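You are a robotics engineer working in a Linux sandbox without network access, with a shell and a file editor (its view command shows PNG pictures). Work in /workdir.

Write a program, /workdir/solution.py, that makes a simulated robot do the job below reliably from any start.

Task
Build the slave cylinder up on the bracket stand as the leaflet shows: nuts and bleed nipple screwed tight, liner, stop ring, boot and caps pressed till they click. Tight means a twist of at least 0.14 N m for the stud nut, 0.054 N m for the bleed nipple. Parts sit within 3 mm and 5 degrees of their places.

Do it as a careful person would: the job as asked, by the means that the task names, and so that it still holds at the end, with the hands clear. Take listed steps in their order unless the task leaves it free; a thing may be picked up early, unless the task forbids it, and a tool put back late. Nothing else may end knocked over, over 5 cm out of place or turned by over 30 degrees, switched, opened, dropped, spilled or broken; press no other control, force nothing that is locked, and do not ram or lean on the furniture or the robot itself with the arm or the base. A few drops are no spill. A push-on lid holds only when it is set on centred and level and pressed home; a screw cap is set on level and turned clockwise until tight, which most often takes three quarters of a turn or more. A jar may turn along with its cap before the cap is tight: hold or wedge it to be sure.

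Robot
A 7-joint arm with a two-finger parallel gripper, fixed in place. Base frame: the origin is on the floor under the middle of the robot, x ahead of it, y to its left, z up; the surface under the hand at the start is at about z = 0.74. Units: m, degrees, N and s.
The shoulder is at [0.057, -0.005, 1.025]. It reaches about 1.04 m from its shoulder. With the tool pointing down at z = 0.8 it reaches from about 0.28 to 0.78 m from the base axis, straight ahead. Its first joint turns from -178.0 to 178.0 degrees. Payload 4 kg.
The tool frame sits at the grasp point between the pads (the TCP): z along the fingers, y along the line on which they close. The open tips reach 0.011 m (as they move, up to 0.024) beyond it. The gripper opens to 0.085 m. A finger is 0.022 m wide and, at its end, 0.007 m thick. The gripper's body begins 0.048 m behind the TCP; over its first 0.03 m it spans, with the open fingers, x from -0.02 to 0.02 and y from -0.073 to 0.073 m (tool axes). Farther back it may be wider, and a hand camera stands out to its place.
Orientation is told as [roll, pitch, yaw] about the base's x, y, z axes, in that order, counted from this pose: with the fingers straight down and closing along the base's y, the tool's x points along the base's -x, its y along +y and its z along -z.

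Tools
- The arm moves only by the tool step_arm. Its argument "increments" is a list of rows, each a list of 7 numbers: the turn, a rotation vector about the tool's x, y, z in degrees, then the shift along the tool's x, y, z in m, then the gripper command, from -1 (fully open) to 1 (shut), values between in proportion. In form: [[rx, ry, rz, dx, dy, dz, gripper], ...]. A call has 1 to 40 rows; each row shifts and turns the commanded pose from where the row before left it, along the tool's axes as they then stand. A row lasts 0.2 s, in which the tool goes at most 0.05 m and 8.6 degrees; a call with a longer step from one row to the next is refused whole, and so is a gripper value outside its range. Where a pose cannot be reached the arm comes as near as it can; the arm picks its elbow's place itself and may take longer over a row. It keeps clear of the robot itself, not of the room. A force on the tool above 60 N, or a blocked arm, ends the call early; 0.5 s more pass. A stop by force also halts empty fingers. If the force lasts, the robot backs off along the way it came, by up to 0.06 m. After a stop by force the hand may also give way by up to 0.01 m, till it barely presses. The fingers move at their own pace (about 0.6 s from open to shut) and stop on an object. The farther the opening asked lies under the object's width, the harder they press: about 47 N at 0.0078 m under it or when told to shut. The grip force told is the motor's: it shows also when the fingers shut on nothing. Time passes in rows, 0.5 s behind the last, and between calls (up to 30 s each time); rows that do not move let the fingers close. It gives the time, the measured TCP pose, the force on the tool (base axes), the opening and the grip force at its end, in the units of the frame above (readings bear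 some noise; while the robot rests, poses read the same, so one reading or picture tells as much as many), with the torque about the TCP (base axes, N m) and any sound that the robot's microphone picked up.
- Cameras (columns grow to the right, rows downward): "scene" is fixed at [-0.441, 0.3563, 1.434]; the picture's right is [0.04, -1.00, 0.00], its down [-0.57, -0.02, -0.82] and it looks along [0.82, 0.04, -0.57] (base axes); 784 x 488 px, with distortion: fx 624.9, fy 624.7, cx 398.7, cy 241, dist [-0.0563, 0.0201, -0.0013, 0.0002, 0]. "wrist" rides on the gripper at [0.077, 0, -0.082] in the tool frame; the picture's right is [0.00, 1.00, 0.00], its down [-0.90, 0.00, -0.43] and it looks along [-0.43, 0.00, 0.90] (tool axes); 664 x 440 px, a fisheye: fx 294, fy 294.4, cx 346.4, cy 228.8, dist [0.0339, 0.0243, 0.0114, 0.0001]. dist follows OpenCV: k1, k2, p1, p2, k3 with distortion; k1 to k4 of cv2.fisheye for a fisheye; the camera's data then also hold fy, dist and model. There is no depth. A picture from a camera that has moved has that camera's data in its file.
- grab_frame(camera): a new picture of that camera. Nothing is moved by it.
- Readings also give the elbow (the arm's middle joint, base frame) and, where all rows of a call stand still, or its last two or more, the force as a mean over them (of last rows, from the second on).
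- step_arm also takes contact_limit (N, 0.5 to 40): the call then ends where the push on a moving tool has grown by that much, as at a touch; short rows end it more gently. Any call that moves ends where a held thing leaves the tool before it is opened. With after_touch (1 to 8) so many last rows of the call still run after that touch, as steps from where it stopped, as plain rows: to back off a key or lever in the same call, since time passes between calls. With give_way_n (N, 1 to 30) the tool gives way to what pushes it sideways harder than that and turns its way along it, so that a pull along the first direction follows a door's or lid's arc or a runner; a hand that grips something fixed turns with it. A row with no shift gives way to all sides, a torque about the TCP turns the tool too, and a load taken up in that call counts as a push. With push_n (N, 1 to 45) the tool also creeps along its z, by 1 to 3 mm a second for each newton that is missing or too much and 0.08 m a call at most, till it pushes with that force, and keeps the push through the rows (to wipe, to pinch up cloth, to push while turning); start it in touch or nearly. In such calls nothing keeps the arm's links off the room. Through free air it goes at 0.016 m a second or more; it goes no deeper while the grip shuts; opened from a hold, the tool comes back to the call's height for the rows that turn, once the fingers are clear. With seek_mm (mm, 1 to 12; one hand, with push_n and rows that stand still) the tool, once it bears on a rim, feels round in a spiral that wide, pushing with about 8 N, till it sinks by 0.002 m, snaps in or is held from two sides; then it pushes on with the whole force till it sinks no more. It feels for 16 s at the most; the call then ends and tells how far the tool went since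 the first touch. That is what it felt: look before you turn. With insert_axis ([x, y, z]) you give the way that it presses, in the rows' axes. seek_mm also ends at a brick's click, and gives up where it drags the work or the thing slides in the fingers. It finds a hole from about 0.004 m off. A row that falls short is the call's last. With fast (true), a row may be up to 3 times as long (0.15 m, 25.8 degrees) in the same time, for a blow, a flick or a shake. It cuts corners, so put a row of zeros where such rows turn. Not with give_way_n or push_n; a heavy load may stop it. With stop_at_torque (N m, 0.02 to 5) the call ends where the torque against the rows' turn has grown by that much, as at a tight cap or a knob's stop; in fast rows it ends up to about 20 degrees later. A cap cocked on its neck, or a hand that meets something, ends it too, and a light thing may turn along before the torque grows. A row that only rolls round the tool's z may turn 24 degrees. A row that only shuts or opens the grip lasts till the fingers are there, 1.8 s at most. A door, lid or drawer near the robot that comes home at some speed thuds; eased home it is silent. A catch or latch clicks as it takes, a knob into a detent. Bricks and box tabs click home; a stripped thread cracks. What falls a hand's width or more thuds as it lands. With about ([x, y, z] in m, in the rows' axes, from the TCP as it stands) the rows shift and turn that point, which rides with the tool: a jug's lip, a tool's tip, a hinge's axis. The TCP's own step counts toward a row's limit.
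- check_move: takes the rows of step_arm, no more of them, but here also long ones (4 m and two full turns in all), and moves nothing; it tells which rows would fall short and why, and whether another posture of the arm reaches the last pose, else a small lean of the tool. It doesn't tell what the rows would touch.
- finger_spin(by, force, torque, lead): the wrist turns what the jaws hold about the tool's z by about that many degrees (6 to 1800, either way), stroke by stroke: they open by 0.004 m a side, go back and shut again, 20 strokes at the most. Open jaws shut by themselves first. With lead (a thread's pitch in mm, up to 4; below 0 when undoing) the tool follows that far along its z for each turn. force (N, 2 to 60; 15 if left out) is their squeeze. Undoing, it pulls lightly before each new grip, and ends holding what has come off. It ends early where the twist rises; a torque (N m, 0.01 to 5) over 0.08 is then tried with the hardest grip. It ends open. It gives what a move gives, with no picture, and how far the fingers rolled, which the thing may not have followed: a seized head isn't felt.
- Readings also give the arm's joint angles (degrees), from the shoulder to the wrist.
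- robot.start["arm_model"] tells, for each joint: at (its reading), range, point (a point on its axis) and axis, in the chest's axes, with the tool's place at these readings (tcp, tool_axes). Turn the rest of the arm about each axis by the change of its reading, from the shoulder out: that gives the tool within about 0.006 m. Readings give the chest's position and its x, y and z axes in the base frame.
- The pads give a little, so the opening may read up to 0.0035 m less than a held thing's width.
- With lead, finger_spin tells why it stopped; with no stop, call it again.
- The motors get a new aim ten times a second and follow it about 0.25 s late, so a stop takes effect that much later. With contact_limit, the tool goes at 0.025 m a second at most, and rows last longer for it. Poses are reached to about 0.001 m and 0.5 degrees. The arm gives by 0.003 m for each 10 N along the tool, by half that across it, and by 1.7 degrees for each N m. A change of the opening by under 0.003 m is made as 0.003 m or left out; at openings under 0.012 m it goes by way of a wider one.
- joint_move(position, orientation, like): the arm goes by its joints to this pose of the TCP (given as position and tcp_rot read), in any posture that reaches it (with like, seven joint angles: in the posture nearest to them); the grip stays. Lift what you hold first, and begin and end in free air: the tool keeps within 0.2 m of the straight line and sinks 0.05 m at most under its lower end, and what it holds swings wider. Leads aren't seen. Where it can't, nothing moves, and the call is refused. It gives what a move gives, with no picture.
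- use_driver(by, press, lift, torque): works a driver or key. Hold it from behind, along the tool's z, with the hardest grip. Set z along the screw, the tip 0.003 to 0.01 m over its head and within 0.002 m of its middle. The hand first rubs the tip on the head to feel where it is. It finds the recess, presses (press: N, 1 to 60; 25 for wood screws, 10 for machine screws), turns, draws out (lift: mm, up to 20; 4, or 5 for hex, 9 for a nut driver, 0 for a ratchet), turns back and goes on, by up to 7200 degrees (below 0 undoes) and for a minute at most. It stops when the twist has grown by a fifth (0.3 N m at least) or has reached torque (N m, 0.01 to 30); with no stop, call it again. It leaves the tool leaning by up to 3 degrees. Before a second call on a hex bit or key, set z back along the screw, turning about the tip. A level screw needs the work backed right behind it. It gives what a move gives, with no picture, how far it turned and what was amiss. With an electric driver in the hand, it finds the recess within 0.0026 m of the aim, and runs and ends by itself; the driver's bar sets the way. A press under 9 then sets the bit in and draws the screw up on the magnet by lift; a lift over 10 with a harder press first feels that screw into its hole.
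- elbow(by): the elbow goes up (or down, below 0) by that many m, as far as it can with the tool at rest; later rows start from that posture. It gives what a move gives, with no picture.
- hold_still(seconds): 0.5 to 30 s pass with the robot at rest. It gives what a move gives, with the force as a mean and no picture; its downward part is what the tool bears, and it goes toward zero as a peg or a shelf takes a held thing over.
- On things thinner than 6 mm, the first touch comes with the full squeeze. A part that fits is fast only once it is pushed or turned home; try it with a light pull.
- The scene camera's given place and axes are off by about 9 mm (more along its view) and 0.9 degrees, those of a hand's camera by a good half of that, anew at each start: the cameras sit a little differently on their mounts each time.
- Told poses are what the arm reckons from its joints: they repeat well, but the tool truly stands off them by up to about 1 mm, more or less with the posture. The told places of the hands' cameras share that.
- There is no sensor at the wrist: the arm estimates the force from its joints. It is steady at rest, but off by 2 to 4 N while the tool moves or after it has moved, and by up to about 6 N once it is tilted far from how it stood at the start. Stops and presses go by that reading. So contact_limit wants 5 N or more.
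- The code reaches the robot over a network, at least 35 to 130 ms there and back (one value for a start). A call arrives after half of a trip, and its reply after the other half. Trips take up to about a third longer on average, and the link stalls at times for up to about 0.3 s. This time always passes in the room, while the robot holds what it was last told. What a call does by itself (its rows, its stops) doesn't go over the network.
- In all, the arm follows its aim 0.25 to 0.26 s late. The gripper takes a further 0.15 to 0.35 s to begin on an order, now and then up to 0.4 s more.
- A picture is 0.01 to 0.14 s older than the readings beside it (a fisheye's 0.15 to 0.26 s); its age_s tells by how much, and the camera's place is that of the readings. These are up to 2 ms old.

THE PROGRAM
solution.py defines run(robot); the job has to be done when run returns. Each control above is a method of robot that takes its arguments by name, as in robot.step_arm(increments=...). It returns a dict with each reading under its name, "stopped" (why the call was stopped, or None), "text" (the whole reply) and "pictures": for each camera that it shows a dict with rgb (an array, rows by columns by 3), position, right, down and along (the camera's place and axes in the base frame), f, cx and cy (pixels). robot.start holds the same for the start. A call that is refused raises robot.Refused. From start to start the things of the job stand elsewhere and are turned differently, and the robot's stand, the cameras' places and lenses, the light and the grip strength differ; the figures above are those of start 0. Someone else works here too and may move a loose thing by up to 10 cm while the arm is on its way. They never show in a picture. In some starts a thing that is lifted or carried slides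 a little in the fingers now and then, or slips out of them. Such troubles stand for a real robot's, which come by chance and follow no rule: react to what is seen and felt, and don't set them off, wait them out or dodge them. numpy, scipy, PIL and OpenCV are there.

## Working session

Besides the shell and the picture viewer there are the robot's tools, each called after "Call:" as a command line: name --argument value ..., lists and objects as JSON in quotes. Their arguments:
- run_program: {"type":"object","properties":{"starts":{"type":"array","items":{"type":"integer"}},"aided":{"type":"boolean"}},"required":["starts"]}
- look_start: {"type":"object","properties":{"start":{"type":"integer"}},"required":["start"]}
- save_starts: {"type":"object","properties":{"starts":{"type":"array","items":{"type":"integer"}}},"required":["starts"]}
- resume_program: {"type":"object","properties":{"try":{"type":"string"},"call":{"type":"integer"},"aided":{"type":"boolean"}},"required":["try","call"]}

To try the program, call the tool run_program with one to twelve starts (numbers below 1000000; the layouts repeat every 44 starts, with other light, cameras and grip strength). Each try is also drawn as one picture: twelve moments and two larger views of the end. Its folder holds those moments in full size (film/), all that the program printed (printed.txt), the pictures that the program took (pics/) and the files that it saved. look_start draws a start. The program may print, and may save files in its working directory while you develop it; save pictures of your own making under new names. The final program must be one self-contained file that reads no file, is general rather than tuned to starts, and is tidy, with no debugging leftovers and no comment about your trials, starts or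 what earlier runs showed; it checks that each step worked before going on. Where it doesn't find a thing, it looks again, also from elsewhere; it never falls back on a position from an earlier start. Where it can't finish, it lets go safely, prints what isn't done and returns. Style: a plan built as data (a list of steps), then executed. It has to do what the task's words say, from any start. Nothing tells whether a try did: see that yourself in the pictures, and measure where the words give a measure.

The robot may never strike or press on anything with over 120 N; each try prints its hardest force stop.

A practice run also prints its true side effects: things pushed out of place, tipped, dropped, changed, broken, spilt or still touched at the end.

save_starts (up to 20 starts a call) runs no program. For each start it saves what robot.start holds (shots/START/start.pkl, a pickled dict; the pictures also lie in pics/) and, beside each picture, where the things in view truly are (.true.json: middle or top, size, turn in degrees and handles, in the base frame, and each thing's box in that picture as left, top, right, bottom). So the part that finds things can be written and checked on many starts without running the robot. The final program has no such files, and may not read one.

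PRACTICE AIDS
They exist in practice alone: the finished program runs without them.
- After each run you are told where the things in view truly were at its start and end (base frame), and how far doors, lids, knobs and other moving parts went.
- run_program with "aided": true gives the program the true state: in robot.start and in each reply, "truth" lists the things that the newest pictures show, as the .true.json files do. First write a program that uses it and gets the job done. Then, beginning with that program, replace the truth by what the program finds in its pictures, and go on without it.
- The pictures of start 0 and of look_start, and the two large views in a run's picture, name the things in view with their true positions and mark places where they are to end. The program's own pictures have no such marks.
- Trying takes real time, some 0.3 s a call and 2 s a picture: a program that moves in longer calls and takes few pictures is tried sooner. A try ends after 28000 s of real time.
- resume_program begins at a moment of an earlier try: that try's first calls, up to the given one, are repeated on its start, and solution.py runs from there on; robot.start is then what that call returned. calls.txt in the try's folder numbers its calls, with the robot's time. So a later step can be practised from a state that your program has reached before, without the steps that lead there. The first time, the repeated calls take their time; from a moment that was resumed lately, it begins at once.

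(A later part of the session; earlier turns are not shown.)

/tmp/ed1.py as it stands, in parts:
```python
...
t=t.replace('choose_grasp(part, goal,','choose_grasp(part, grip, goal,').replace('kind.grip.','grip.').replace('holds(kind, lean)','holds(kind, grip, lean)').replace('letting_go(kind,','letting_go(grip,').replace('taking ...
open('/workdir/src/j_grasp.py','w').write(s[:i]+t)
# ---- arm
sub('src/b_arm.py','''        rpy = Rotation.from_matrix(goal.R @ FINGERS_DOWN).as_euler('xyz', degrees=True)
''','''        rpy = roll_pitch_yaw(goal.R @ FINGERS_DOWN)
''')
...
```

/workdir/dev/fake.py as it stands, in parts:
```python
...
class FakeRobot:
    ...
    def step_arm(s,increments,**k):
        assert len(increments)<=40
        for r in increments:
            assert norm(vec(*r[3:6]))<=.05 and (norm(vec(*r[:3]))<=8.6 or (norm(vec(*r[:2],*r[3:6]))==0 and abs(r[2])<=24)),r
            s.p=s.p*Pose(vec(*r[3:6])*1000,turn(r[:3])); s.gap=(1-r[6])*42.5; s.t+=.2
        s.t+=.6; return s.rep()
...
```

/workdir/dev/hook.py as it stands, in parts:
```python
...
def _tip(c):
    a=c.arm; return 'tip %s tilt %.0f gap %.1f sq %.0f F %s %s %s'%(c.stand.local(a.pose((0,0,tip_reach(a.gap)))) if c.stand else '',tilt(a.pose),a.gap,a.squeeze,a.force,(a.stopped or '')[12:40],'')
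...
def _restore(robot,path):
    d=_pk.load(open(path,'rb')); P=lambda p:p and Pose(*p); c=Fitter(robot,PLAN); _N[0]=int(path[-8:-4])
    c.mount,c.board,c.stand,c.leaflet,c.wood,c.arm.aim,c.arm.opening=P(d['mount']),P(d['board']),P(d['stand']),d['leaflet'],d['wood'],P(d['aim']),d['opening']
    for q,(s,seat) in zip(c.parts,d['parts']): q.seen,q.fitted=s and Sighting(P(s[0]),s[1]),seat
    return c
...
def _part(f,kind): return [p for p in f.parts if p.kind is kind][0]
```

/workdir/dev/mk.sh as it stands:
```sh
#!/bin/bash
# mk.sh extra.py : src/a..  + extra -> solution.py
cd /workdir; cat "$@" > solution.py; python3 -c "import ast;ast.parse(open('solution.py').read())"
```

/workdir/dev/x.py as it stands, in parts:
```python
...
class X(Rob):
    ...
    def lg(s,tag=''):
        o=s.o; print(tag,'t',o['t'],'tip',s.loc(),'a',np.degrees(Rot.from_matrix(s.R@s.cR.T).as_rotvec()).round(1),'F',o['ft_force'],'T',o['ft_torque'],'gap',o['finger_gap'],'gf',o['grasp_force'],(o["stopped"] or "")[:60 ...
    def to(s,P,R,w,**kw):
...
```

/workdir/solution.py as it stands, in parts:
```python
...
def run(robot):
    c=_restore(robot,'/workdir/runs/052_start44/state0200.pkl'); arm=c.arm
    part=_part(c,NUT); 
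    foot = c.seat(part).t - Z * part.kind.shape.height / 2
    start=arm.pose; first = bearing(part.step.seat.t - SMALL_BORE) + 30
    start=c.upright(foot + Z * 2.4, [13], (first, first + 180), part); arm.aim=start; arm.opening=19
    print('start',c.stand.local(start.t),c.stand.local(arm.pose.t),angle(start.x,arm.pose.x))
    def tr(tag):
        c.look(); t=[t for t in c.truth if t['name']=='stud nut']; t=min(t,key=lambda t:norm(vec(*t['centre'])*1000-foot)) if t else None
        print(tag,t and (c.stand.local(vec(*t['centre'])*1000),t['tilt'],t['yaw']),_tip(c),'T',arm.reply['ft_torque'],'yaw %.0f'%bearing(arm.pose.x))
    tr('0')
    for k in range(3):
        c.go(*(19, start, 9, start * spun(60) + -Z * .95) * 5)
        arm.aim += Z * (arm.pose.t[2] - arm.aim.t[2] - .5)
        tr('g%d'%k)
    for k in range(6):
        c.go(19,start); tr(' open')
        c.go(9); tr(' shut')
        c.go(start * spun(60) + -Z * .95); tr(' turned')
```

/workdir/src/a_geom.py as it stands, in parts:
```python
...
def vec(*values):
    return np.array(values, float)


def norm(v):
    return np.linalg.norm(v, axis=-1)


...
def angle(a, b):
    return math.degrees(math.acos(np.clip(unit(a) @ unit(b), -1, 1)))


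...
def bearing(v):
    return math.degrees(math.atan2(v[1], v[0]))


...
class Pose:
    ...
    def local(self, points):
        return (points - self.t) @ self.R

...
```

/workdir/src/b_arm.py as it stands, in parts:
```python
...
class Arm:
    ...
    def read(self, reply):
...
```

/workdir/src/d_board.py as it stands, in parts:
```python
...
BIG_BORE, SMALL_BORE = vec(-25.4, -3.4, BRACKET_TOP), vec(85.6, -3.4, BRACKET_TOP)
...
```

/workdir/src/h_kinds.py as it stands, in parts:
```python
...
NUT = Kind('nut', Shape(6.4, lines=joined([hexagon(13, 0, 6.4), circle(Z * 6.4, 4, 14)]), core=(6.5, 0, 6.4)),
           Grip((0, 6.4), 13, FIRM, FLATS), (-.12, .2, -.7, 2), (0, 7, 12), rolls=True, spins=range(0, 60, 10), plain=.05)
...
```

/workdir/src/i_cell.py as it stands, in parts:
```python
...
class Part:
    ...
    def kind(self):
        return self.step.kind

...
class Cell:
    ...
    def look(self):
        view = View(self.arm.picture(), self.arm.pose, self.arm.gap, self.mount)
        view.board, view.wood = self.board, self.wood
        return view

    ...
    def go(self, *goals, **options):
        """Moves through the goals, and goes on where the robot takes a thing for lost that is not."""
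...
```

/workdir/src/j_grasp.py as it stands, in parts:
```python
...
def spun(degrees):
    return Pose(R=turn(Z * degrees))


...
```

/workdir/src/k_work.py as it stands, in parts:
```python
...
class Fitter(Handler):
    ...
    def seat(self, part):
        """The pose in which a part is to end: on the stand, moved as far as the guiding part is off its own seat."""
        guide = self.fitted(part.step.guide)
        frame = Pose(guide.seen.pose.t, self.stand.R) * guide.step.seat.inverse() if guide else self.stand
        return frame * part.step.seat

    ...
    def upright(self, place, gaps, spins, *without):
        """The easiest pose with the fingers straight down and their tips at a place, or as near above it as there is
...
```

Call:
resume_program --try "052_start44" --call 220 --aided true

```text
start 44: the program ran to its end; ended at 499 s after 44 calls; force stops 0; side effects: slave nut0 is still touched; picture: runs/053_start44/film.png
truly, at the start (base frame, m): flange gasket middle [0.235, 0.663, 0.761], turned -45.0 degrees; cylinder barrel middle [0.241, 0.5, 0.793], turned -45.0 degrees; thick washer middle [0.156, 0.601, 0.761], turned -45.0 degrees; thick washer middle [0.191, 0.566, 0.761], turned -45.0 degrees; return spring middle [0.822, 0.2, 0.751], turned 111.0 degrees; cup seal middle [0.689, 0.304, 0.752], turned 180.0 degrees; cylinder piston middle [0.573, 0.179, 0.765], turned 171.0 degrees; clutch rod middle [0.707, 0.205, 0.789], turned -45.0 degrees; steel liner middle [0.315, 0.576, 0.76], turned -45.0 degrees; stud nut middle [0.117, 0.562, 0.763], turned -45.0 degrees; stud nut middle [0.152, 0.527, 0.763], turned -45.0 degrees; brass stop ring middle [0.761, 0.161, 0.756], turned -23.0 degrees; bleed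 nipple middle [0.496, 0.148, 0.758], turned 66.0 degrees; red dust cap middle [0.626, 0.003, 0.746], turned -139.0 degrees; rubber boot middle [0.54, 0.059, 0.77], turned 70.0 degrees; blue rod tip middle [0.717, 0.253, 0.76], turned -113.0 degrees
truly, at the end (base frame, m): flange gasket middle [0.484, 0.36, 0.821], turned -45.0 degrees; cylinder barrel middle [0.486, 0.362, 0.81], turned -45.0 degrees; thick washer middle [0.512, 0.331, 0.83], turned -44.0 degrees; thick washer middle [0.456, 0.388, 0.83], turned -112.0 degrees; return spring middle [0.822, 0.2, 0.751], turned 111.0 degrees; cup seal middle [0.689, 0.305, 0.751], turned -178.0 degrees; cylinder piston middle [0.573, 0.179, 0.765], turned 171.0 degrees; clutch rod middle [0.707, 0.205, 0.789], turned -45.0 degrees; steel liner middle [0.404, 0.44, 0.812], turned -118.0 degrees; stud nut middle [0.512, 0.331, 0.837], turned 75.0 degrees; stud nut middle [0.152, 0.527, 0.763], turned -45.0 degrees; brass stop ring middle [0.761, 0.161, 0.756], turned -23.0 degrees; bleed nipple middle [0.496, 0.148, 0.758], turned 66.0 degrees; red dust cap middle [0.626, 0.003, 0.746], turned -139.0 degrees; rubber boot middle [0.539, 0.059, 0.77], turned 70.0 degrees; blue rod tip middle [0.717, 0.253, 0.76], turned -113.0 degrees
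3.1  81.4] tilt 0 gap 19.2 sq 0 F [0.3 0.  1. ]   T [-0.03, -0.1, -0.06] yaw -15
 shut (array([127. ,  -1.8,  86.1]), 0, 75.0) tip [127.2  -1.9  81.6] tilt 0 gap 12.9 sq 16 F [1.1 2.2 0.3]   T [0.0, -0.04, 0.0] yaw -15
 turned (array([127. ,  -1.8,  86.1]), 0, 15.0) tip [127.3  -1.7  81.3] tilt 0 gap 12.9 sq 16 F [0.6 1.7 1.4]   T [0.19, -0.32, -0.06] yaw -75
 open (array([127. ,  -1.8,  86.1]), 0, 15.0) tip [128.3  -2.7  81.7] tilt 0 gap 19.6 sq 0 F [ 0.2 -0.5  0.1]   T [0.11, -0.15, 0.0] yaw -15
 shut (array([127. ,  -1.8,  86.1]), 0, 15.0) tip [127.5  -1.9  81.8] tilt 0 gap 12.9 sq 18 F [1.  2.3 2.3]   T [0.07, -0.12, -0.04] yaw -16
 turned (array([127. ,  -1.8,  86.1]), 0, -45.0) tip [127.4  -1.8  81.6] tilt 0 gap 12.9 sq 17 F [0.9 2.2 3. ]   T [-0.05, -0.22, -0.11] yaw -75
 open (array([127. ,  -1.8,  86.1]), 0, -45.0) tip [128.4  -2.7  81.7] tilt 0 gap 19.6 sq 0 F [0.7 0.  0.2]   T [0.14, -0.1, 0.08] yaw -15
 shut (array([127. ,  -1.8,  86.1]), 0, -45.0) tip [127.2  -2.1  81.6] tilt 0 gap 12.9 sq 16 F [ 1.2  1.8 -0.1]   T [0.24, -0.13, 0.06] yaw -15
 turned (array([127. ,  -1.8,  86.1]), 0, -105.0) tip [127.1  -1.6  81.4] tilt 0 gap 12.9 sq 17 F [1.3 3.3 1.2]   T [0.26, -0.04, -0.23] yaw -75
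 open (array([127. ,  -1.8,  86.1]), 0, -105.0) tip [127.7  -4.   80.6] tilt 0 gap 19.6 sq 0 F [1.5 0.5 1.1]   T [0.12, -0.02, 0.04] yaw -15
 shut (array([127. ,  -1.8,  86.1]), 0, -105.0) tip [126.8  -2.5  80.1] tilt 0 gap 12.9 sq 18 F [2.6 2.5 0.4]   T [0.3, -0.12, 0.02] yaw -15
 turned (array([127.8,  -2.5,  86.1]), 0, -165.0) tip [126.9  -1.5  79.8] tilt 0 gap 12.9 sq 17 F [4.2 2.1 0.5]   T [0.36, -0.2, -0.04] yaw -75
 open (array([127.8,  -2.5,  86.1]), 0, -165.0) tip [127.9  -3.6  80.9] tilt 0 gap 19.2 sq 0 F [ 1.5 -0.6  1.9]   T [0.31, 0.0, -0.14] yaw -15
 shut (array([127.8,  -2.5,  86.1]), 0, -165.0) tip [127.   -2.5  80.9] tilt 0 gap 12.9 sq 16 F [1.2 1.8 3. ]   T [0.31, -0.08, -0.12] yaw -15
 turned (array([127.8,  -2.5,  85.1]), 0, 135.0) tip [126.9  -1.7  80.6] tilt 1 gap 12.9 sq 17 F [3.9 4.4 2. ]   T [0.21, -0.07, -0.07] yaw -75
 open (array([127.8,  -2.5,  85.1]), 0, 135.0) tip [127.2  -3.1  80.6] tilt 0 gap 19.6 sq 0 F [ 1.1 -0.5  0.2]   T [0.04, 0.0, -0.05] yaw -15
 shut (array([127.8,  -2.5,  85.1]), 0, 135.0) tip [127.3  -2.3  80.8] tilt 0 gap 12.9 sq 16 F [2.7 3.  0.2]   T [0.01, -0.21, -0.02] yaw -15
 turned (array([127.8,  -2.5,  85.1]), 0, 75.0) tip [127.2  -1.8  80.8] tilt 0 gap 12.9 sq 16 F [3.4 3.1 0.5]   T [0.26, -0.29, -0.02] yaw -75
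```

```bash
cd /workdir; head -8 runs/053_start44/printed.txt | cut -c1-220
```

```text
start [127.6  -3.4 105.2] [128.   -2.9 104.8] 0.16479881907945582
0 (array([127. ,  -1.8,  90.1]), 0, -106.0) tip [128.   -2.8  81. ] tilt 0 gap 19.2 sq 0 F [0.2 0.1 1. ]   T [0.17, -0.15, 0.04] yaw -16
g0 (array([127. ,  -1.8,  88.1]), 0, -45.0) tip [127.5  -1.6  80.8] tilt 0 gap 12.9 sq 17 F [1.2 2.3 2.7]   T [0.11, -0.05, -0.04] yaw -75
g1 (array([127. ,  -1.8,  87.1]), 0, 15.0) tip [127.7  -1.9  81. ] tilt 0 gap 12.9 sq 17 F [2.3 1.1 4. ]   T [0.1, -0.04, -0.07] yaw -75
g2 (array([127. ,  -1.8,  86.1]), 0, 75.0) tip [127.3  -1.7  80.5] tilt 0 gap 12.9 sq 17 F [0.9 2.2 1. ]   T [0.27, -0.14, 0.0] yaw -75
 open (array([127. ,  -1.8,  86.1]), 0, 75.0) tip [128.3  -3.1  81.4] tilt 0 gap 19.2 sq 0 F [0.3 0.  1. ]   T [-0.03, -0.1, -0.06] yaw -15
 shut (array([127. ,  -1.8,  86.1]), 0, 75.0) tip [127.2  -1.9  81.6] tilt 0 gap 12.9 sq 16 F [1.1 2.2 0.3]   T [0.0, -0.04, 0.0] yaw -15
 turned (array([127. ,  -1.8,  86.1]), 0, 15.0) tip [127.3  -1.7  81.3] tilt 0 gap 12.9 sq 16 F [0.6 1.7 1.4]   T [0.19, -0.32, -0.06] yaw -75
```

```bash
cd /workdir; cat > exp/nut.py <<'E'
def run(robot):
    c=_restore(robot,'/workdir/runs/052_start44/state0200.pkl'); arm=c.arm
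    part=_part(c,NUT); 
    foot = c.seat(part).t - Z * part.kind.shape.height / 2
    start=arm.pose; first = bearing(part.step.seat.t - SMALL_BORE) + 30
    start=c.upright(foot + Z * 2.4, [13], (first, first + 180), part); arm.aim=arm.pose; arm.opening=arm.gap
    def tr(tag):
        c.look(); t=[t for t in c.truth if t['name']=='stud nut']; t=min(t,key=lambda t:norm(vec(*t['centre'])*1000-foot)) if t else None
        print(tag,t and (c.stand.local(vec(*t['centre'])*1000),t['tilt'],t['yaw']),_tip(c),'T',arm.reply['ft_torque'],'yaw %.0f'%bearing(arm.pose.x))
    tr('0')
    for k in range(5):
        c.go(19, start * spun(15)); tr(' ready')
        arm.read(arm.robot.finger_spin(by=30, lead=1.25, torque=.2)); print(arm.reply['text'][:500].replace('\n',' | '))
        arm.aim, arm.opening = arm.pose, arm.gap
        tr(' spun')
        c.go(*(19, start, 9, start * spun(60) + -Z * .95) * 5)
        arm.aim += Z * (arm.pose.t[2] - arm.aim.t[2] - .5)
        tr('g%d'%k)
E
dev/mk.sh src/*.py dev/hook.py exp/nut.py
```

```text
(no output)
```

Call:
resume_program --try "052_start44" --call 241 --aided true

```text
start 44: the program ran to its end; ended at 705 s after 36 calls; force stops 0; side effects: slave nut0 is still touched; picture: runs/054_start44/film.png
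truly, at the start (base frame, m): flange gasket middle [0.235, 0.663, 0.761], turned -45.0 degrees; cylinder barrel middle [0.241, 0.5, 0.793], turned -45.0 degrees; thick washer middle [0.156, 0.601, 0.761], turned -45.0 degrees; thick washer middle [0.191, 0.566, 0.761], turned -45.0 degrees; return spring middle [0.822, 0.2, 0.751], turned 111.0 degrees; cup seal middle [0.689, 0.304, 0.752], turned 180.0 degrees; cylinder piston middle [0.573, 0.179, 0.765], turned 171.0 degrees; clutch rod middle [0.707, 0.205, 0.789], turned -45.0 degrees; steel liner middle [0.315, 0.576, 0.76], turned -45.0 degrees; stud nut middle [0.117, 0.562, 0.763], turned -45.0 degrees; stud nut middle [0.152, 0.527, 0.763], turned -45.0 degrees; brass stop ring middle [0.761, 0.161, 0.756], turned -23.0 degrees; bleed nipple middle [0.496, 0.148, 0.758], turned 66.0 degrees; red dust cap middle [0.626, 0.003, 0.746], turned -139.0 degrees; rubber boot middle [0.54, 0.059, 0.77], turned 70.0 degrees; blue rod tip middle [0.717, 0.253, 0.76], turned -113.0 degrees
truly, at the end (base frame, m): flange gasket middle [0.484, 0.36, 0.821], turned -45.0 degrees; cylinder barrel middle [0.487, 0.362, 0.81], turned -45.0 degrees; thick washer middle [0.512, 0.331, 0.83], turned 8.0 degrees; thick washer middle [0.455, 0.387, 0.83], turned -109.0 degrees; return spring middle [0.822, 0.2, 0.751], turned 111.0 degrees; cup seal middle [0.689, 0.304, 0.751], turned -178.0 degrees; cylinder piston middle [0.573, 0.178, 0.765], turned 171.0 degrees; clutch rod middle [0.707, 0.205, 0.789], turned -45.0 degrees; steel liner middle [0.404, 0.439, 0.812], turned -118.0 degrees; stud nut middle [0.512, 0.331, 0.834], turned -109.0 degrees; stud nut middle [0.152, 0.527, 0.763], turned -45.0 degrees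; brass stop ring middle [0.76, 0.161, 0.756], turned -23.0 degrees; bleed nipple middle [0.496, 0.148, 0.758], turned 66.0 degrees; red dust cap middle [0.626, 0.003, 0.746], turned -139.0 degrees; rubber boot middle [0.539, 0.058, 0.77], turned 70.0 degrees; blue rod tip middle [0.717, 0.253, 0.76], turned -113.0 degrees
 -30
t: 639.0 | position: [0.5116, 0.3314, 0.8561] | tcp_rot: [-0.1, -0.1, 119.9] | ft_force: [0.0, -0.8, 0.5] | mean force: [0.15, -0.93, 0.45] | ft_torque: [0.27, -0.14, 0.05] | finger_gap: 0.0217 | grasp_force: 0.1 | joint angles: [53.4, 46.4, 32.4, 78.4, -26.1, 62.6, -77.2] | elbow: [0.248, 0.2429, 1.313] | chest position: [-0.0001, 0.0, 1.0246] | chest axes: [[1.0, 0.0, 0.0], [0.0, 1.0, 0.0], [0.0, 0.0, 1.0]] | fingers rolled: 30.0 | strokes: 1
 spun (array([127.8,  -2.5,  82.1]), 0, -109.0) tip [127.2  -2.4  80.5] tilt 0 gap 21.7 sq 0 F [ 0.  -0.8  0.5]   T [0.27, -0.14, 0.05] yaw -60
g2 (array([127.8,  -2.5,  82.1]), 0, -109.0) tip [128.4  -2.8  82.3] tilt 1 gap 13.3 sq 17 F [1.8 0.3 2.8]   T [0.07, 0.02, -0.05] yaw -76
 ready (array([127.8,  -2.5,  82.1]), 0, -109.0) tip [127.5  -3.1  81.3] tilt 0 gap 18.9 sq 0 F [-0.7 -0.8  0.9]   T [0.22, -0.46, -0.09] yaw -30
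t: 663.2 | position: [0.5118, 0.3313, 0.8566] | tcp_rot: [-0.1, -0.1, 119.6] | ft_force: [-0.6, -0.4, -0.1] | mean force: [-0.63, -0.27, -0.14] | ft_torque: [0.03, -0.14, 0.03] | finger_gap: 0.0217 | grasp_force: 0.0 | joint angles: [53.1, 46.2, 31.8, 78.4, -25.5, 62.4, -77.9] | elbow: [0.249, 0.241, 1.3138] | chest position: [-0.0001, 0.0, 1.0246] | chest axes: [[1.0, 0.0, 0.0], [0.0, 1.0, 0.0], [0.0, 0.0, 1.0]] | fingers rolled: 30.0 | strokes: 1
 spun (array([127.8,  -2.5,  82.1]), 0, -109.0) tip [127.4  -2.4  81. ] tilt 0 gap 21.7 sq 0 F [-0.6 -0.4 -0.1]   T [0.03, -0.14, 0.03] yaw -60
g3 (array([127.8,  -2.5,  82.1]), 0, -109.0) tip [128.9  -3.   81.6] tilt 0 gap 13.3 sq 18 F [0.7 1.1 4. ]   T [0.01, 0.09, -0.07] yaw -76
 ready (array([127.8,  -2.5,  82.1]), 0, -109.0) tip [127.4  -3.   81.3] tilt 0 gap 18.9 sq 0 F [-0.4  0.2  0.9]   T [-0.02, -0.12, -0.07] yaw -30
t: 687.9 | position: [0.5116, 0.3316, 0.8555] | tcp_rot: [-0.2, 0.2, 119.8] | ft_force: [1.1, -0.1, 0.2] | mean force: [1.24, 0.02, 0.14] | ft_torque: [0.16, -0.05, -0.05] | finger_gap: 0.0217 | grasp_force: 0.1 | joint angles: [52.9, 46.1, 30.9, 78.4, -24.5, 62.0, -78.5] | elbow: [0.2491, 0.2399, 1.314] | chest position: [-0.0001, 0.0, 1.0246] | chest axes: [[1.0, 0.0, 0.0], [0.0, 1.0, 0.0], [0.0, 0.0, 1.0]] | fingers rolled: 30.0 | strokes: 1
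 spun (array([127.8,  -2.5,  82.1]), 0, -109.0) tip [127.2  -2.3  79.9] tilt 0 gap 21.7 sq 0 F [ 1.1 -0.1  0.2]   T [0.16, -0.05, -0.05] yaw -60
g4 (array([127.8,  -2.5,  82.1]), 0, -109.0) tip [128.5  -3.   82.6] tilt 0 gap 13.6 sq 18 F [1.5 0.7 2.9]   T [0.02, -0.16, -0.11] yaw -76
```

```bash
cd /workdir; cat runs/054_start44/printed.txt | cut -c1-420
```

```text
0 (array([127.8,  -2.5,  82.1]), 0, -106.0) tip [126.9  -2.   80.7] tilt 0 gap 22.4 sq 0 F [ 1.1 -0.1  1.1]   T [0.12, -0.13, -0.24] yaw -60
 ready (array([127.8,  -2.5,  82.1]), 0, -106.0) tip [128.1  -3.6  81.5] tilt 0 gap 19.2 sq 0 F [0.  0.8 0.7]   T [-0.02, -0.13, -0.09] yaw -30
t: 589.9 | position: [0.5114, 0.3311, 0.857] | tcp_rot: [-0.1, -0.5, 119.7] | ft_force: [0.0, 0.4, 0.6] | mean force: [0.33, 0.51, 0.57] | ft_torque: [0.08, -0.15, -0.03] | finger_gap: 0.0224 | grasp_force: 0.2 | joint angles: [54.5, 46.8, 34.9, 78.6, -28.4, 63.3, -75.6] | elbow: [0.2449, 0.248, 1.31] | chest position: [-0.0001, 0.0, 1.0246] | chest axes: [[1.0, 0.0, 0.0], [0.0, 1.0, 0.0], [0.0, 0.0, 1.0]] | fingers 
 spun (array([127.8,  -2.5,  82.1]), 0, -108.0) tip [127.1  -2.7  81.4] tilt 1 gap 22.4 sq 0 F [0.  0.4 0.6]   T [0.08, -0.15, -0.03] yaw -60
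g0 (array([127.8,  -2.5,  82.1]), 0, -108.0) tip [128.6  -2.9  81.7] tilt 0 gap 13.3 sq 17 F [0.4 0.8 2.9]   T [0.16, -0.43, -0.06] yaw -75
 ready (array([127.8,  -2.5,  82.1]), 0, -108.0) tip [127.9  -3.1  80.5] tilt 0 gap 18.9 sq 0 F [ 0.1 -0.8  0.1]   T [0.06, -0.14, 0.07] yaw -30
t: 615.0 | position: [0.5122, 0.3307, 0.8559] | tcp_rot: [0.1, 0.2, 119.6] | ft_force: [-0.1, 0.6, 1.4] | mean force: [-0.27, 0.55, 1.51] | ft_torque: [0.03, -0.11, -0.18] | finger_gap: 0.0217 | grasp_force: 0.1 | joint angles: [53.9, 46.7, 33.2, 78.1, -26.3, 63.0, -77.5] | elbow: [0.247, 0.2451, 1.3111] | chest position: [-0.0001, 0.0, 1.0246] | chest axes: [[1.0, 0.0, 0.0], [0.0, 1.0, 0.0], [0.0, 0.0, 1.0]] | finge
 spun (array([127.8,  -2.5,  82.1]), 0, -109.0) tip [128.2  -2.6  80.3] tilt 0 gap 21.7 sq 0 F [-0.1  0.6  1.4]   T [0.03, -0.11, -0.18] yaw -60
g1 (array([127.8,  -2.5,  82.1]), 0, -109.0) tip [126.9  -1.8  82. ] tilt 0 gap 13.3 sq 19 F [2.  0.5 2.3]   T [0.11, 0.08, -0.23] yaw -76
 ready (array([127.8,  -2.5,  82.1]), 0, -109.0) tip [126.7  -2.5  81.2] tilt 0 gap 18.9 sq 0 F [-0.1  0.  -0.4]   T [0.03, -0.1, 0.02] yaw -30
t: 639.0 | position: [0.5116, 0.3314, 0.8561] | tcp_rot: [-0.1, -0.1, 119.9] | ft_force: [0.0, -0.8, 0.5] | mean force: [0.15, -0.93, 0.45] | ft_torque: [0.27, -0.14, 0.05] | finger_gap: 0.0217 | grasp_force: 0.1 | joint angles: [53.4, 46.4, 32.4, 78.4, -26.1, 62.6, -77.2] | elbow: [0.248, 0.2429, 1.313] | chest position: [-0.0001, 0.0, 1.0246] | chest axes: [[1.0, 0.0, 0.0], [0.0, 1.0, 0.0], [0.0, 0.0, 1.0]] | finge
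 spun (array([127.8,  -2.5,  82.1]), 0, -109.0) tip [127.2  -2.4  80.5] tilt 0 gap 21.7 sq 0 F [ 0.  -0.8  0.5]   T [0.27, -0.14, 0.05] yaw -60
g2 (array([127.8,  -2.5,  82.1]), 0, -109.0) tip [128.4  -2.8  82.3] tilt 1 gap 13.3 sq 17 F [1.8 0.3 2.8]   T [0.07, 0.02, -0.05] yaw -76
 ready (array([127.8,  -2.5,  82.1]), 0, -109.0) tip [127.5  -3.1  81.3] tilt 0 gap 18.9 sq 0 F [-0.7 -0.8  0.9]   T [0.22, -0.46, -0.09] yaw -30
t: 663.2 | position: [0.5118, 0.3313, 0.8566] | tcp_rot: [-0.1, -0.1, 119.6] | ft_force: [-0.6, -0.4, -0.1] | mean force: [-0.63, -0.27, -0.14] | ft_torque: [0.03, -0.14, 0.03] | finger_gap: 0.0217 | grasp_force: 0.0 | joint angles: [53.1, 46.2, 31.8, 78.4, -25.5, 62.4, -77.9] | elbow: [0.249, 0.241, 1.3138] | chest position: [-0.0001, 0.0, 1.0246] | chest axes: [[1.0, 0.0, 0.0], [0.0, 1.0, 0.0], [0.0, 0.0, 1.0]] | f
 spun (array([127.8,  -2.5,  82.1]), 0, -109.0) tip [127.4  -2.4  81. ] tilt 0 gap 21.7 sq 0 F [-0.6 -0.4 -0.1]   T [0.03, -0.14, 0.03] yaw -60
g3 (array([127.8,  -2.5,  82.1]), 0, -109.0) tip [128.9  -3.   81.6] tilt 0 gap 13.3 sq 18 F [0.7 1.1 4. ]   T [0.01, 0.09, -0.07] yaw -76
 ready (array([127.8,  -2.5,  82.1]), 0, -109.0) tip [127.4  -3.   81.3] tilt 0 gap 18.9 sq 0 F [-0.4  0.2  0.9]   T [-0.02, -0.12, -0.07] yaw -30
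t: 687.9 | position: [0.5116, 0.3316, 0.8555] | tcp_rot: [-0.2, 0.2, 119.8] | ft_force: [1.1, -0.1, 0.2] | mean force: [1.24, 0.02, 0.14] | ft_torque: [0.16, -0.05, -0.05] | finger_gap: 0.0217 | grasp_force: 0.1 | joint angles: [52.9, 46.1, 30.9, 78.4, -24.5, 62.0, -78.5] | elbow: [0.2491, 0.2399, 1.314] | chest position: [-0.0001, 0.0, 1.0246] | chest axes: [[1.0, 0.0, 0.0], [0.0, 1.0, 0.0], [0.0, 0.0, 1.0]] | finge
 spun (array([127.8,  -2.5,  82.1]), 0, -109.0) tip [127.2  -2.3  79.9] tilt 0 gap 21.7 sq 0 F [ 1.1 -0.1  0.2]   T [0.16, -0.05, -0.05] yaw -60
g4 (array([127.8,  -2.5,  82.1]), 0, -109.0) tip [128.5  -3.   82.6] tilt 0 gap 13.6 sq 18 F [1.5 0.7 2.9]   T [0.02, -0.16, -0.11] yaw -76
```

```bash
cd /workdir; cat > exp/nut.py <<'E'
def run(robot):
    c=_restore(robot,'/workdir/runs/052_start44/state0200.pkl'); arm=c.arm
    part=_part(c,NUT); 
    foot = c.seat(part).t - Z * part.kind.shape.height / 2
    start=arm.pose; first = bearing(part.step.seat.t - SMALL_BORE) + 30
    start=c.upright(foot + Z * 2.4, [13], (first, first + 180), part); arm.aim=arm.pose; arm.opening=arm.gap
    def tr():
        c.look(); t=[t for t in c.truth if t['name']=='stud nut']; t=min(t,key=lambda t:norm(vec(*t['centre'])*1000-foot)) if t else None
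        return t and t['yaw']
    for force in (30,15,22,40):
      for ph in (15,22,30,0,7):
        c.go(19, start * spun(ph))
        arm.read(arm.robot.finger_spin(by=30, lead=1.25, torque=.2,force=force)); r=arm.reply
        arm.aim, arm.opening = arm.pose, arm.gap
        print(force,ph,'->%.0f'%angle(arm.pose.x,start.x),r['stopped'],r.get('heard'),r['text'].split('chest axes')[1].split('\n')[1:],'gap %.1f'%arm.gap,'nut',tr(),'stand',[t['yaw'] for t in c.truth if 'barrel' in t['name']])
E
dev/mk.sh src/*.py dev/hook.py exp/nut.py
```

```text
(no output)
```

Call:
resume_program --try "052_start44" --call 241 --aided true

```text
start 44: the program ran to its end; ended at 781 s after 60 calls; force stops 0; side effects: none; picture: runs/055_start44/film.png
truly, at the start (base frame, m): flange gasket middle [0.235, 0.663, 0.761], turned -45.0 degrees; cylinder barrel middle [0.241, 0.5, 0.793], turned -45.0 degrees; thick washer middle [0.156, 0.601, 0.761], turned -45.0 degrees; thick washer middle [0.191, 0.566, 0.761], turned -45.0 degrees; return spring middle [0.822, 0.2, 0.751], turned 111.0 degrees; cup seal middle [0.689, 0.304, 0.752], turned 180.0 degrees; cylinder piston middle [0.573, 0.179, 0.765], turned 171.0 degrees; clutch rod middle [0.707, 0.205, 0.789], turned -45.0 degrees; steel liner middle [0.315, 0.576, 0.76], turned -45.0 degrees; stud nut middle [0.117, 0.562, 0.763], turned -45.0 degrees; stud nut middle [0.152, 0.527, 0.763], turned -45.0 degrees; brass stop ring middle [0.761, 0.161, 0.756], turned -23.0 degrees; bleed nipple middle [0.496, 0.148, 0.758], turned 66.0 degrees; red dust cap middle [0.626, 0.003, 0.746], turned -139.0 degrees; rubber boot middle [0.54, 0.059, 0.77], turned 70.0 degrees; blue rod tip middle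 [0.717, 0.253, 0.76], turned -113.0 degrees
truly, at the end (base frame, m): flange gasket middle [0.484, 0.36, 0.821], turned -45.0 degrees; cylinder barrel middle [0.487, 0.362, 0.81], turned -45.0 degrees; thick washer middle [0.512, 0.331, 0.83], turned 8.0 degrees; thick washer middle [0.456, 0.387, 0.83], turned -110.0 degrees; return spring middle [0.822, 0.2, 0.751], turned 111.0 degrees; cup seal middle [0.689, 0.305, 0.751], turned -178.0 degrees; cylinder piston middle [0.573, 0.179, 0.765], turned 171.0 degrees; clutch rod middle [0.707, 0.205, 0.789], turned -45.0 degrees; steel liner middle [0.404, 0.439, 0.812], turned -118.0 degrees; stud nut middle [0.512, 0.331, 0.834], turned -115.0 degrees; stud nut middle [0.152, 0.527, 0.763], turned -45.0 degrees; brass stop ring middle [0.76, 0.161, 0.756], turned -23.0 degrees; bleed nipple middle [0.496, 0.148, 0.758], turned 66.0 degrees; red dust cap middle [0.626, 0.003, 0.746], turned -139.0 degrees; rubber boot middle [0.539, 0.058, 0.77], turned 70.0 degrees; blue rod tip middle [0.717, 0.253, 0.76], turned -113.0 degrees
3.1 nut -108.0 stand [-45.0]
30 0 ->7 the twist at the wrist rose to the torque asked for None ['fingers rolled: 2.0', 'strokes: 2', 'stopped: the twist at the wrist rose to the torque asked for'] gap 21.3 nut -111.0 stand [-45.0]
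30 7 ->10 the twist at the wrist rose to the torque asked for None ['fingers rolled: 2.0', 'strokes: 2', 'stopped: the twist at the wrist rose to the torque asked for'] gap 20.3 nut -114.0 stand [-45.0]
15 15 ->45 None None ['fingers rolled: 30.0', 'strokes: 1'] gap 21.7 nut -114.0 stand [-45.0]
15 22 ->52 None None ['fingers rolled: 30.0', 'strokes: 1'] gap 22.4 nut -114.0 stand [-45.0]
15 30 ->60 None None ['fingers rolled: 30.0', 'strokes: 1'] gap 22.7 nut -114.0 stand [-45.0]
15 0 ->11 the twist at the wrist rose to the torque asked for None ['fingers rolled: 2.0', 'strokes: 2', 'stopped: the twist at the wrist rose to the torque asked for'] gap 21.3 nut -114.0 stand [-45.0]
15 7 ->11 the twist at the wrist rose to the torque asked for None ['fingers rolled: 2.0', 'strokes: 2', 'stopped: the twist at the wrist rose to the torque asked for'] gap 20.3 nut -114.0 stand [-45.0]
22 15 ->45 None None ['fingers rolled: 30.0', 'strokes: 1'] gap 20.6 nut -115.0 stand [-45.0]
22 22 ->52 None None ['fingers rolled: 30.0', 'strokes: 1'] gap 22.4 nut -115.0 stand [-45.0]
22 30 ->60 None None ['fingers rolled: 30.0', 'strokes: 1'] gap 22.7 nut -115.0 stand [-45.0]
22 0 ->11 the twist at the wrist rose to the torque asked for None ['fingers rolled: 11.0', 'strokes: 2', 'stopped: the twist at the wrist rose to the torque asked for'] gap 22.4 nut -115.0 stand [-45.0]
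22 7 ->12 the twist at the wrist rose to the torque asked for None ['fingers rolled: 1.0', 'strokes: 2', 'stopped: the twist at the wrist rose to the torque asked for'] gap 21.3 nut -115.0 stand [-45.0]
40 15 ->45 None None ['fingers rolled: 30.0', 'strokes: 1'] gap 20.6 nut -115.0 stand [-45.0]
40 22 ->52 None None ['fingers rolled: 30.0', 'strokes: 1'] gap 21.7 nut -115.0 stand [-45.0]
40 30 ->60 None None ['fingers rolled: 30.0', 'strokes: 1'] gap 22.7 nut -115.0 stand [-45.0]
40 0 ->13 the twist at the wrist rose to the torque asked for None ['fingers rolled: 11.0', 'strokes: 2', 'stopped: the twist at the wrist rose to the torque asked for'] gap 22.4 nut -115.0 stand [-45.0]
40 7 ->12 the twist at the wrist rose to the torque asked for None ['fingers rolled: 2.0', 'strokes: 2', 'stopped: the twist at the wrist rose to the torque asked for'] gap 21.3 nut -115.0 stand [-45.0]
```

```bash
cd /workdir; cat runs/055_start44/printed.txt | cut -c1-220
```

```text
30 15 ->45 None None ['fingers rolled: 30.0', 'strokes: 1'] gap 22.4 nut -108.0 stand [-45.0]
30 22 ->52 None None ['fingers rolled: 30.0', 'strokes: 1'] gap 22.7 nut -108.0 stand [-45.0]
30 30 ->60 None None ['fingers rolled: 30.0', 'strokes: 1'] gap 23.1 nut -108.0 stand [-45.0]
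30 0 ->7 the twist at the wrist rose to the torque asked for None ['fingers rolled: 2.0', 'strokes: 2', 'stopped: the twist at the wrist rose to the torque asked for'] gap 21.3 nut -111.0 stand [-45.0]
30 7 ->10 the twist at the wrist rose to the torque asked for None ['fingers rolled: 2.0', 'strokes: 2', 'stopped: the twist at the wrist rose to the torque asked for'] gap 20.3 nut -114.0 stand [-45.0]
15 15 ->45 None None ['fingers rolled: 30.0', 'strokes: 1'] gap 21.7 nut -114.0 stand [-45.0]
15 22 ->52 None None ['fingers rolled: 30.0', 'strokes: 1'] gap 22.4 nut -114.0 stand [-45.0]
15 30 ->60 None None ['fingers rolled: 30.0', 'strokes: 1'] gap 22.7 nut -114.0 stand [-45.0]
15 0 ->11 the twist at the wrist rose to the torque asked for None ['fingers rolled: 2.0', 'strokes: 2', 'stopped: the twist at the wrist rose to the torque asked for'] gap 21.3 nut -114.0 stand [-45.0]
15 7 ->11 the twist at the wrist rose to the torque asked for None ['fingers rolled: 2.0', 'strokes: 2', 'stopped: the twist at the wrist rose to the torque asked for'] gap 20.3 nut -114.0 stand [-45.0]
22 15 ->45 None None ['fingers rolled: 30.0', 'strokes: 1'] gap 20.6 nut -115.0 stand [-45.0]
22 22 ->52 None None ['fingers rolled: 30.0', 'strokes: 1'] gap 22.4 nut -115.0 stand [-45.0]
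22 30 ->60 None None ['fingers rolled: 30.0', 'strokes: 1'] gap 22.7 nut -115.0 stand [-45.0]
22 0 ->11 the twist at the wrist rose to the torque asked for None ['fingers rolled: 11.0', 'strokes: 2', 'stopped: the twist at the wrist rose to the torque asked for'] gap 22.4 nut -115.0 stand [-45.0]
22 7 ->12 the twist at the wrist rose to the torque asked for None ['fingers rolled: 1.0', 'strokes: 2', 'stopped: the twist at the wrist rose to the torque asked for'] gap 21.3 nut -115.0 stand [-45.0]
40 15 ->45 None None ['fingers rolled: 30.0', 'strokes: 1'] gap 20.6 nut -115.0 stand [-45.0]
40 22 ->52 None None ['fingers rolled: 30.0', 'strokes: 1'] gap 21.7 nut -115.0 stand [-45.0]
40 30 ->60 None None ['fingers rolled: 30.0', 'strokes: 1'] gap 22.7 nut -115.0 stand [-45.0]
40 0 ->13 the twist at the wrist rose to the torque asked for None ['fingers rolled: 11.0', 'strokes: 2', 'stopped: the twist at the wrist rose to the torque asked for'] gap 22.4 nut -115.0 stand [-45.0]
40 7 ->12 the twist at the wrist rose to the torque asked for None ['fingers rolled: 2.0', 'strokes: 2', 'stopped: the twist at the wrist rose to the torque asked for'] gap 21.3 nut -115.0 stand [-45.0]
```

```bash
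cd /workdir; cat > exp/nut.py <<'E'
def run(robot):
    c=_restore(robot,'/workdir/runs/052_start44/state0200.pkl'); arm=c.arm
    part=_part(c,NUT); 
    foot = c.seat(part).t - Z * part.kind.shape.height / 2
    start=arm.pose; first = bearing(part.step.seat.t - SMALL_BORE) + 30
    start=c.upright(foot + Z * 2.4, [13], (first, first + 180), part); arm.aim=arm.pose; arm.opening=arm.gap
    def tr():
        c.look(); t=[t for t in c.truth if t['name']=='stud nut']; t=min(t,key=lambda t:norm(vec(*t['centre'])*1000-foot)) if t else None
        return t and t['yaw']
    for tq in (.12,.2):
      for ph in (15,22,30,38,45,0):
        c.go(19, start * spun(ph)); t0=arm.reply['ft_torque'][2]
        c.go(0,still=2); g0=arm.gap; t1=arm.reply['ft_torque'][2]; sq=arm.squeeze
        arm.read(arm.robot.step_arm(increments=[[0,0,1.5,0,0,0,1]]*10,stop_at_torque=tq)); r=arm.reply
        arm.aim= arm.pose if arm.stopped else arm.aim*spun(15)
        print(tq,ph,'->%.1f'%angle(arm.pose.x,start.x),(r['stopped'] or '')[:60],r.get('heard'),'gap %.1f %.1f'%(g0,arm.gap),'sq',sq,'T',t0,t1,r['ft_torque'][2],'nut',tr())
E
dev/mk.sh src/*.py dev/hook.py exp/nut.py
```

```text
(no output)
```

Call:
resume_program --try "052_start44" --call 241 --aided true

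```text
start 44: the program ran to its end; ended at 643 s after 48 calls; force stops 0; side effects: slave nut0 is still touched; picture: runs/056_start44/film.png
truly, at the start (base frame, m): flange gasket middle [0.235, 0.663, 0.761], turned -45.0 degrees; cylinder barrel middle [0.241, 0.5, 0.793], turned -45.0 degrees; thick washer middle [0.156, 0.601, 0.761], turned -45.0 degrees; thick washer middle [0.191, 0.566, 0.761], turned -45.0 degrees; return spring middle [0.822, 0.2, 0.751], turned 111.0 degrees; cup seal middle [0.689, 0.304, 0.752], turned 180.0 degrees; cylinder piston middle [0.573, 0.179, 0.765], turned 171.0 degrees; clutch rod middle [0.707, 0.205, 0.789], turned -45.0 degrees; steel liner middle [0.315, 0.576, 0.76], turned -45.0 degrees; stud nut middle [0.117, 0.562, 0.763], turned -45.0 degrees; stud nut middle [0.152, 0.527, 0.763], turned -45.0 degrees; brass stop ring middle [0.761, 0.161, 0.756], turned -23.0 degrees; bleed nipple middle [0.496, 0.148, 0.758], turned 66.0 degrees; red dust cap middle [0.626, 0.003, 0.746], turned -139.0 degrees; rubber boot middle [0.54, 0.059, 0.77], turned 70.0 degrees; blue rod tip middle [0.717, 0.253, 0.76], turned -113.0 degrees
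truly, at the end (base frame, m): flange gasket middle [0.484, 0.36, 0.821], turned -45.0 degrees; cylinder barrel middle [0.487, 0.362, 0.81], turned -45.0 degrees; thick washer middle [0.512, 0.331, 0.83], turned 9.0 degrees; thick washer middle [0.455, 0.387, 0.83], turned -109.0 degrees; return spring middle [0.822, 0.2, 0.751], turned 111.0 degrees; cup seal middle [0.689, 0.304, 0.751], turned -178.0 degrees; cylinder piston middle [0.573, 0.179, 0.765], turned 171.0 degrees; clutch rod middle [0.707, 0.205, 0.789], turned -45.0 degrees; steel liner middle [0.404, 0.439, 0.812], turned -118.0 degrees; stud nut middle [0.512, 0.331, 0.834], turned -107.0 degrees; brass stop ring middle [0.76, 0.161, 0.756], turned -23.0 degrees; bleed nipple middle [0.496, 0.148, 0.758], turned 66.0 degrees; red dust cap middle [0.626, 0.003, 0.746], turned -139.0 degrees; rubber boot middle [0.539, 0.058, 0.77], turned 70.0 degrees; blue rod tip middle [0.717, 0.253, 0.76], turned -113.0 degrees; bracket stand middle [0.443, 0.4, 0.797], turned -45.0 degrees
0.12 15 ->14.5 stopped in row 2: the torque grew by the amount asked; the c None gap 14.3 14.3 sq 31.5 T -0.15 -0.11 -0.17 nut -107.0
0.12 22 ->22.7 stopped in row 2: the torque grew by the amount asked; the c None gap 14.7 14.7 sq 31.4 T -0.02 0.03 0.0 nut -108.0
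0.12 30 ->31.6 stopped in row 3: the torque grew by the amount asked; the c None gap 14.7 14.7 sq 31.7 T 0.07 0.11 0.07 nut -108.0
0.12 38 ->52.5  None gap 14.7 14.0 sq 31.9 T 0.13 0.04 -0.12 nut -108.0
0.12 45 ->59.5  None gap 14.3 13.3 sq 32.0 T -0.11 -0.12 -0.02 nut -107.0
0.12 0 ->1.8 stopped in row 3: the torque grew by the amount asked; the c None gap 13.3 12.9 sq 31.9 T -0.1 -0.17 -0.25 nut -107.0
0.2 15 ->15.4 stopped in row 2: the torque grew by the amount asked; the c None gap 14.3 14.3 sq 31.3 T 0.01 0.07 0.03 nut -108.0
0.2 22 ->23.4 stopped in row 2: the torque grew by the amount asked; the c None gap 14.7 14.7 sq 31.8 T 0.06 0.06 0.13 nut -108.0
0.2 30 ->44.9  None gap 14.7 14.3 sq 31.5 T 0.24 0.17 0.01 nut -108.0
0.2 38 ->52.8  None gap 14.7 14.0 sq 31.8 T -0.13 -0.04 -0.19 nut -108.0
0.2 45 ->59.9  None gap 14.3 13.3 sq 31.8 T 0.0 -0.01 -0.02 nut -107.0
0.2 0 ->4.0 stopped in row 4: the torque grew by the amount asked; the c None gap 13.3 13.3 sq 32.4 T 0.01 -0.1 -0.01 nut -107.0
```

```bash
cd /workdir; cat runs/056_start44/printed.txt | cut -c1-220
```

```text
0.12 15 ->14.5 stopped in row 2: the torque grew by the amount asked; the c None gap 14.3 14.3 sq 31.5 T -0.15 -0.11 -0.17 nut -107.0
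0.12 22 ->22.7 stopped in row 2: the torque grew by the amount asked; the c None gap 14.7 14.7 sq 31.4 T -0.02 0.03 0.0 nut -108.0
0.12 30 ->31.6 stopped in row 3: the torque grew by the amount asked; the c None gap 14.7 14.7 sq 31.7 T 0.07 0.11 0.07 nut -108.0
0.12 38 ->52.5  None gap 14.7 14.0 sq 31.9 T 0.13 0.04 -0.12 nut -108.0
0.12 45 ->59.5  None gap 14.3 13.3 sq 32.0 T -0.11 -0.12 -0.02 nut -107.0
0.12 0 ->1.8 stopped in row 3: the torque grew by the amount asked; the c None gap 13.3 12.9 sq 31.9 T -0.1 -0.17 -0.25 nut -107.0
0.2 15 ->15.4 stopped in row 2: the torque grew by the amount asked; the c None gap 14.3 14.3 sq 31.3 T 0.01 0.07 0.03 nut -108.0
0.2 22 ->23.4 stopped in row 2: the torque grew by the amount asked; the c None gap 14.7 14.7 sq 31.8 T 0.06 0.06 0.13 nut -108.0
0.2 30 ->44.9  None gap 14.7 14.3 sq 31.5 T 0.24 0.17 0.01 nut -108.0
0.2 38 ->52.8  None gap 14.7 14.0 sq 31.8 T -0.13 -0.04 -0.19 nut -108.0
0.2 45 ->59.9  None gap 14.3 13.3 sq 31.8 T 0.0 -0.01 -0.02 nut -107.0
0.2 0 ->4.0 stopped in row 4: the torque grew by the amount asked; the c None gap 13.3 13.3 sq 32.4 T 0.01 -0.1 -0.01 nut -107.0
```

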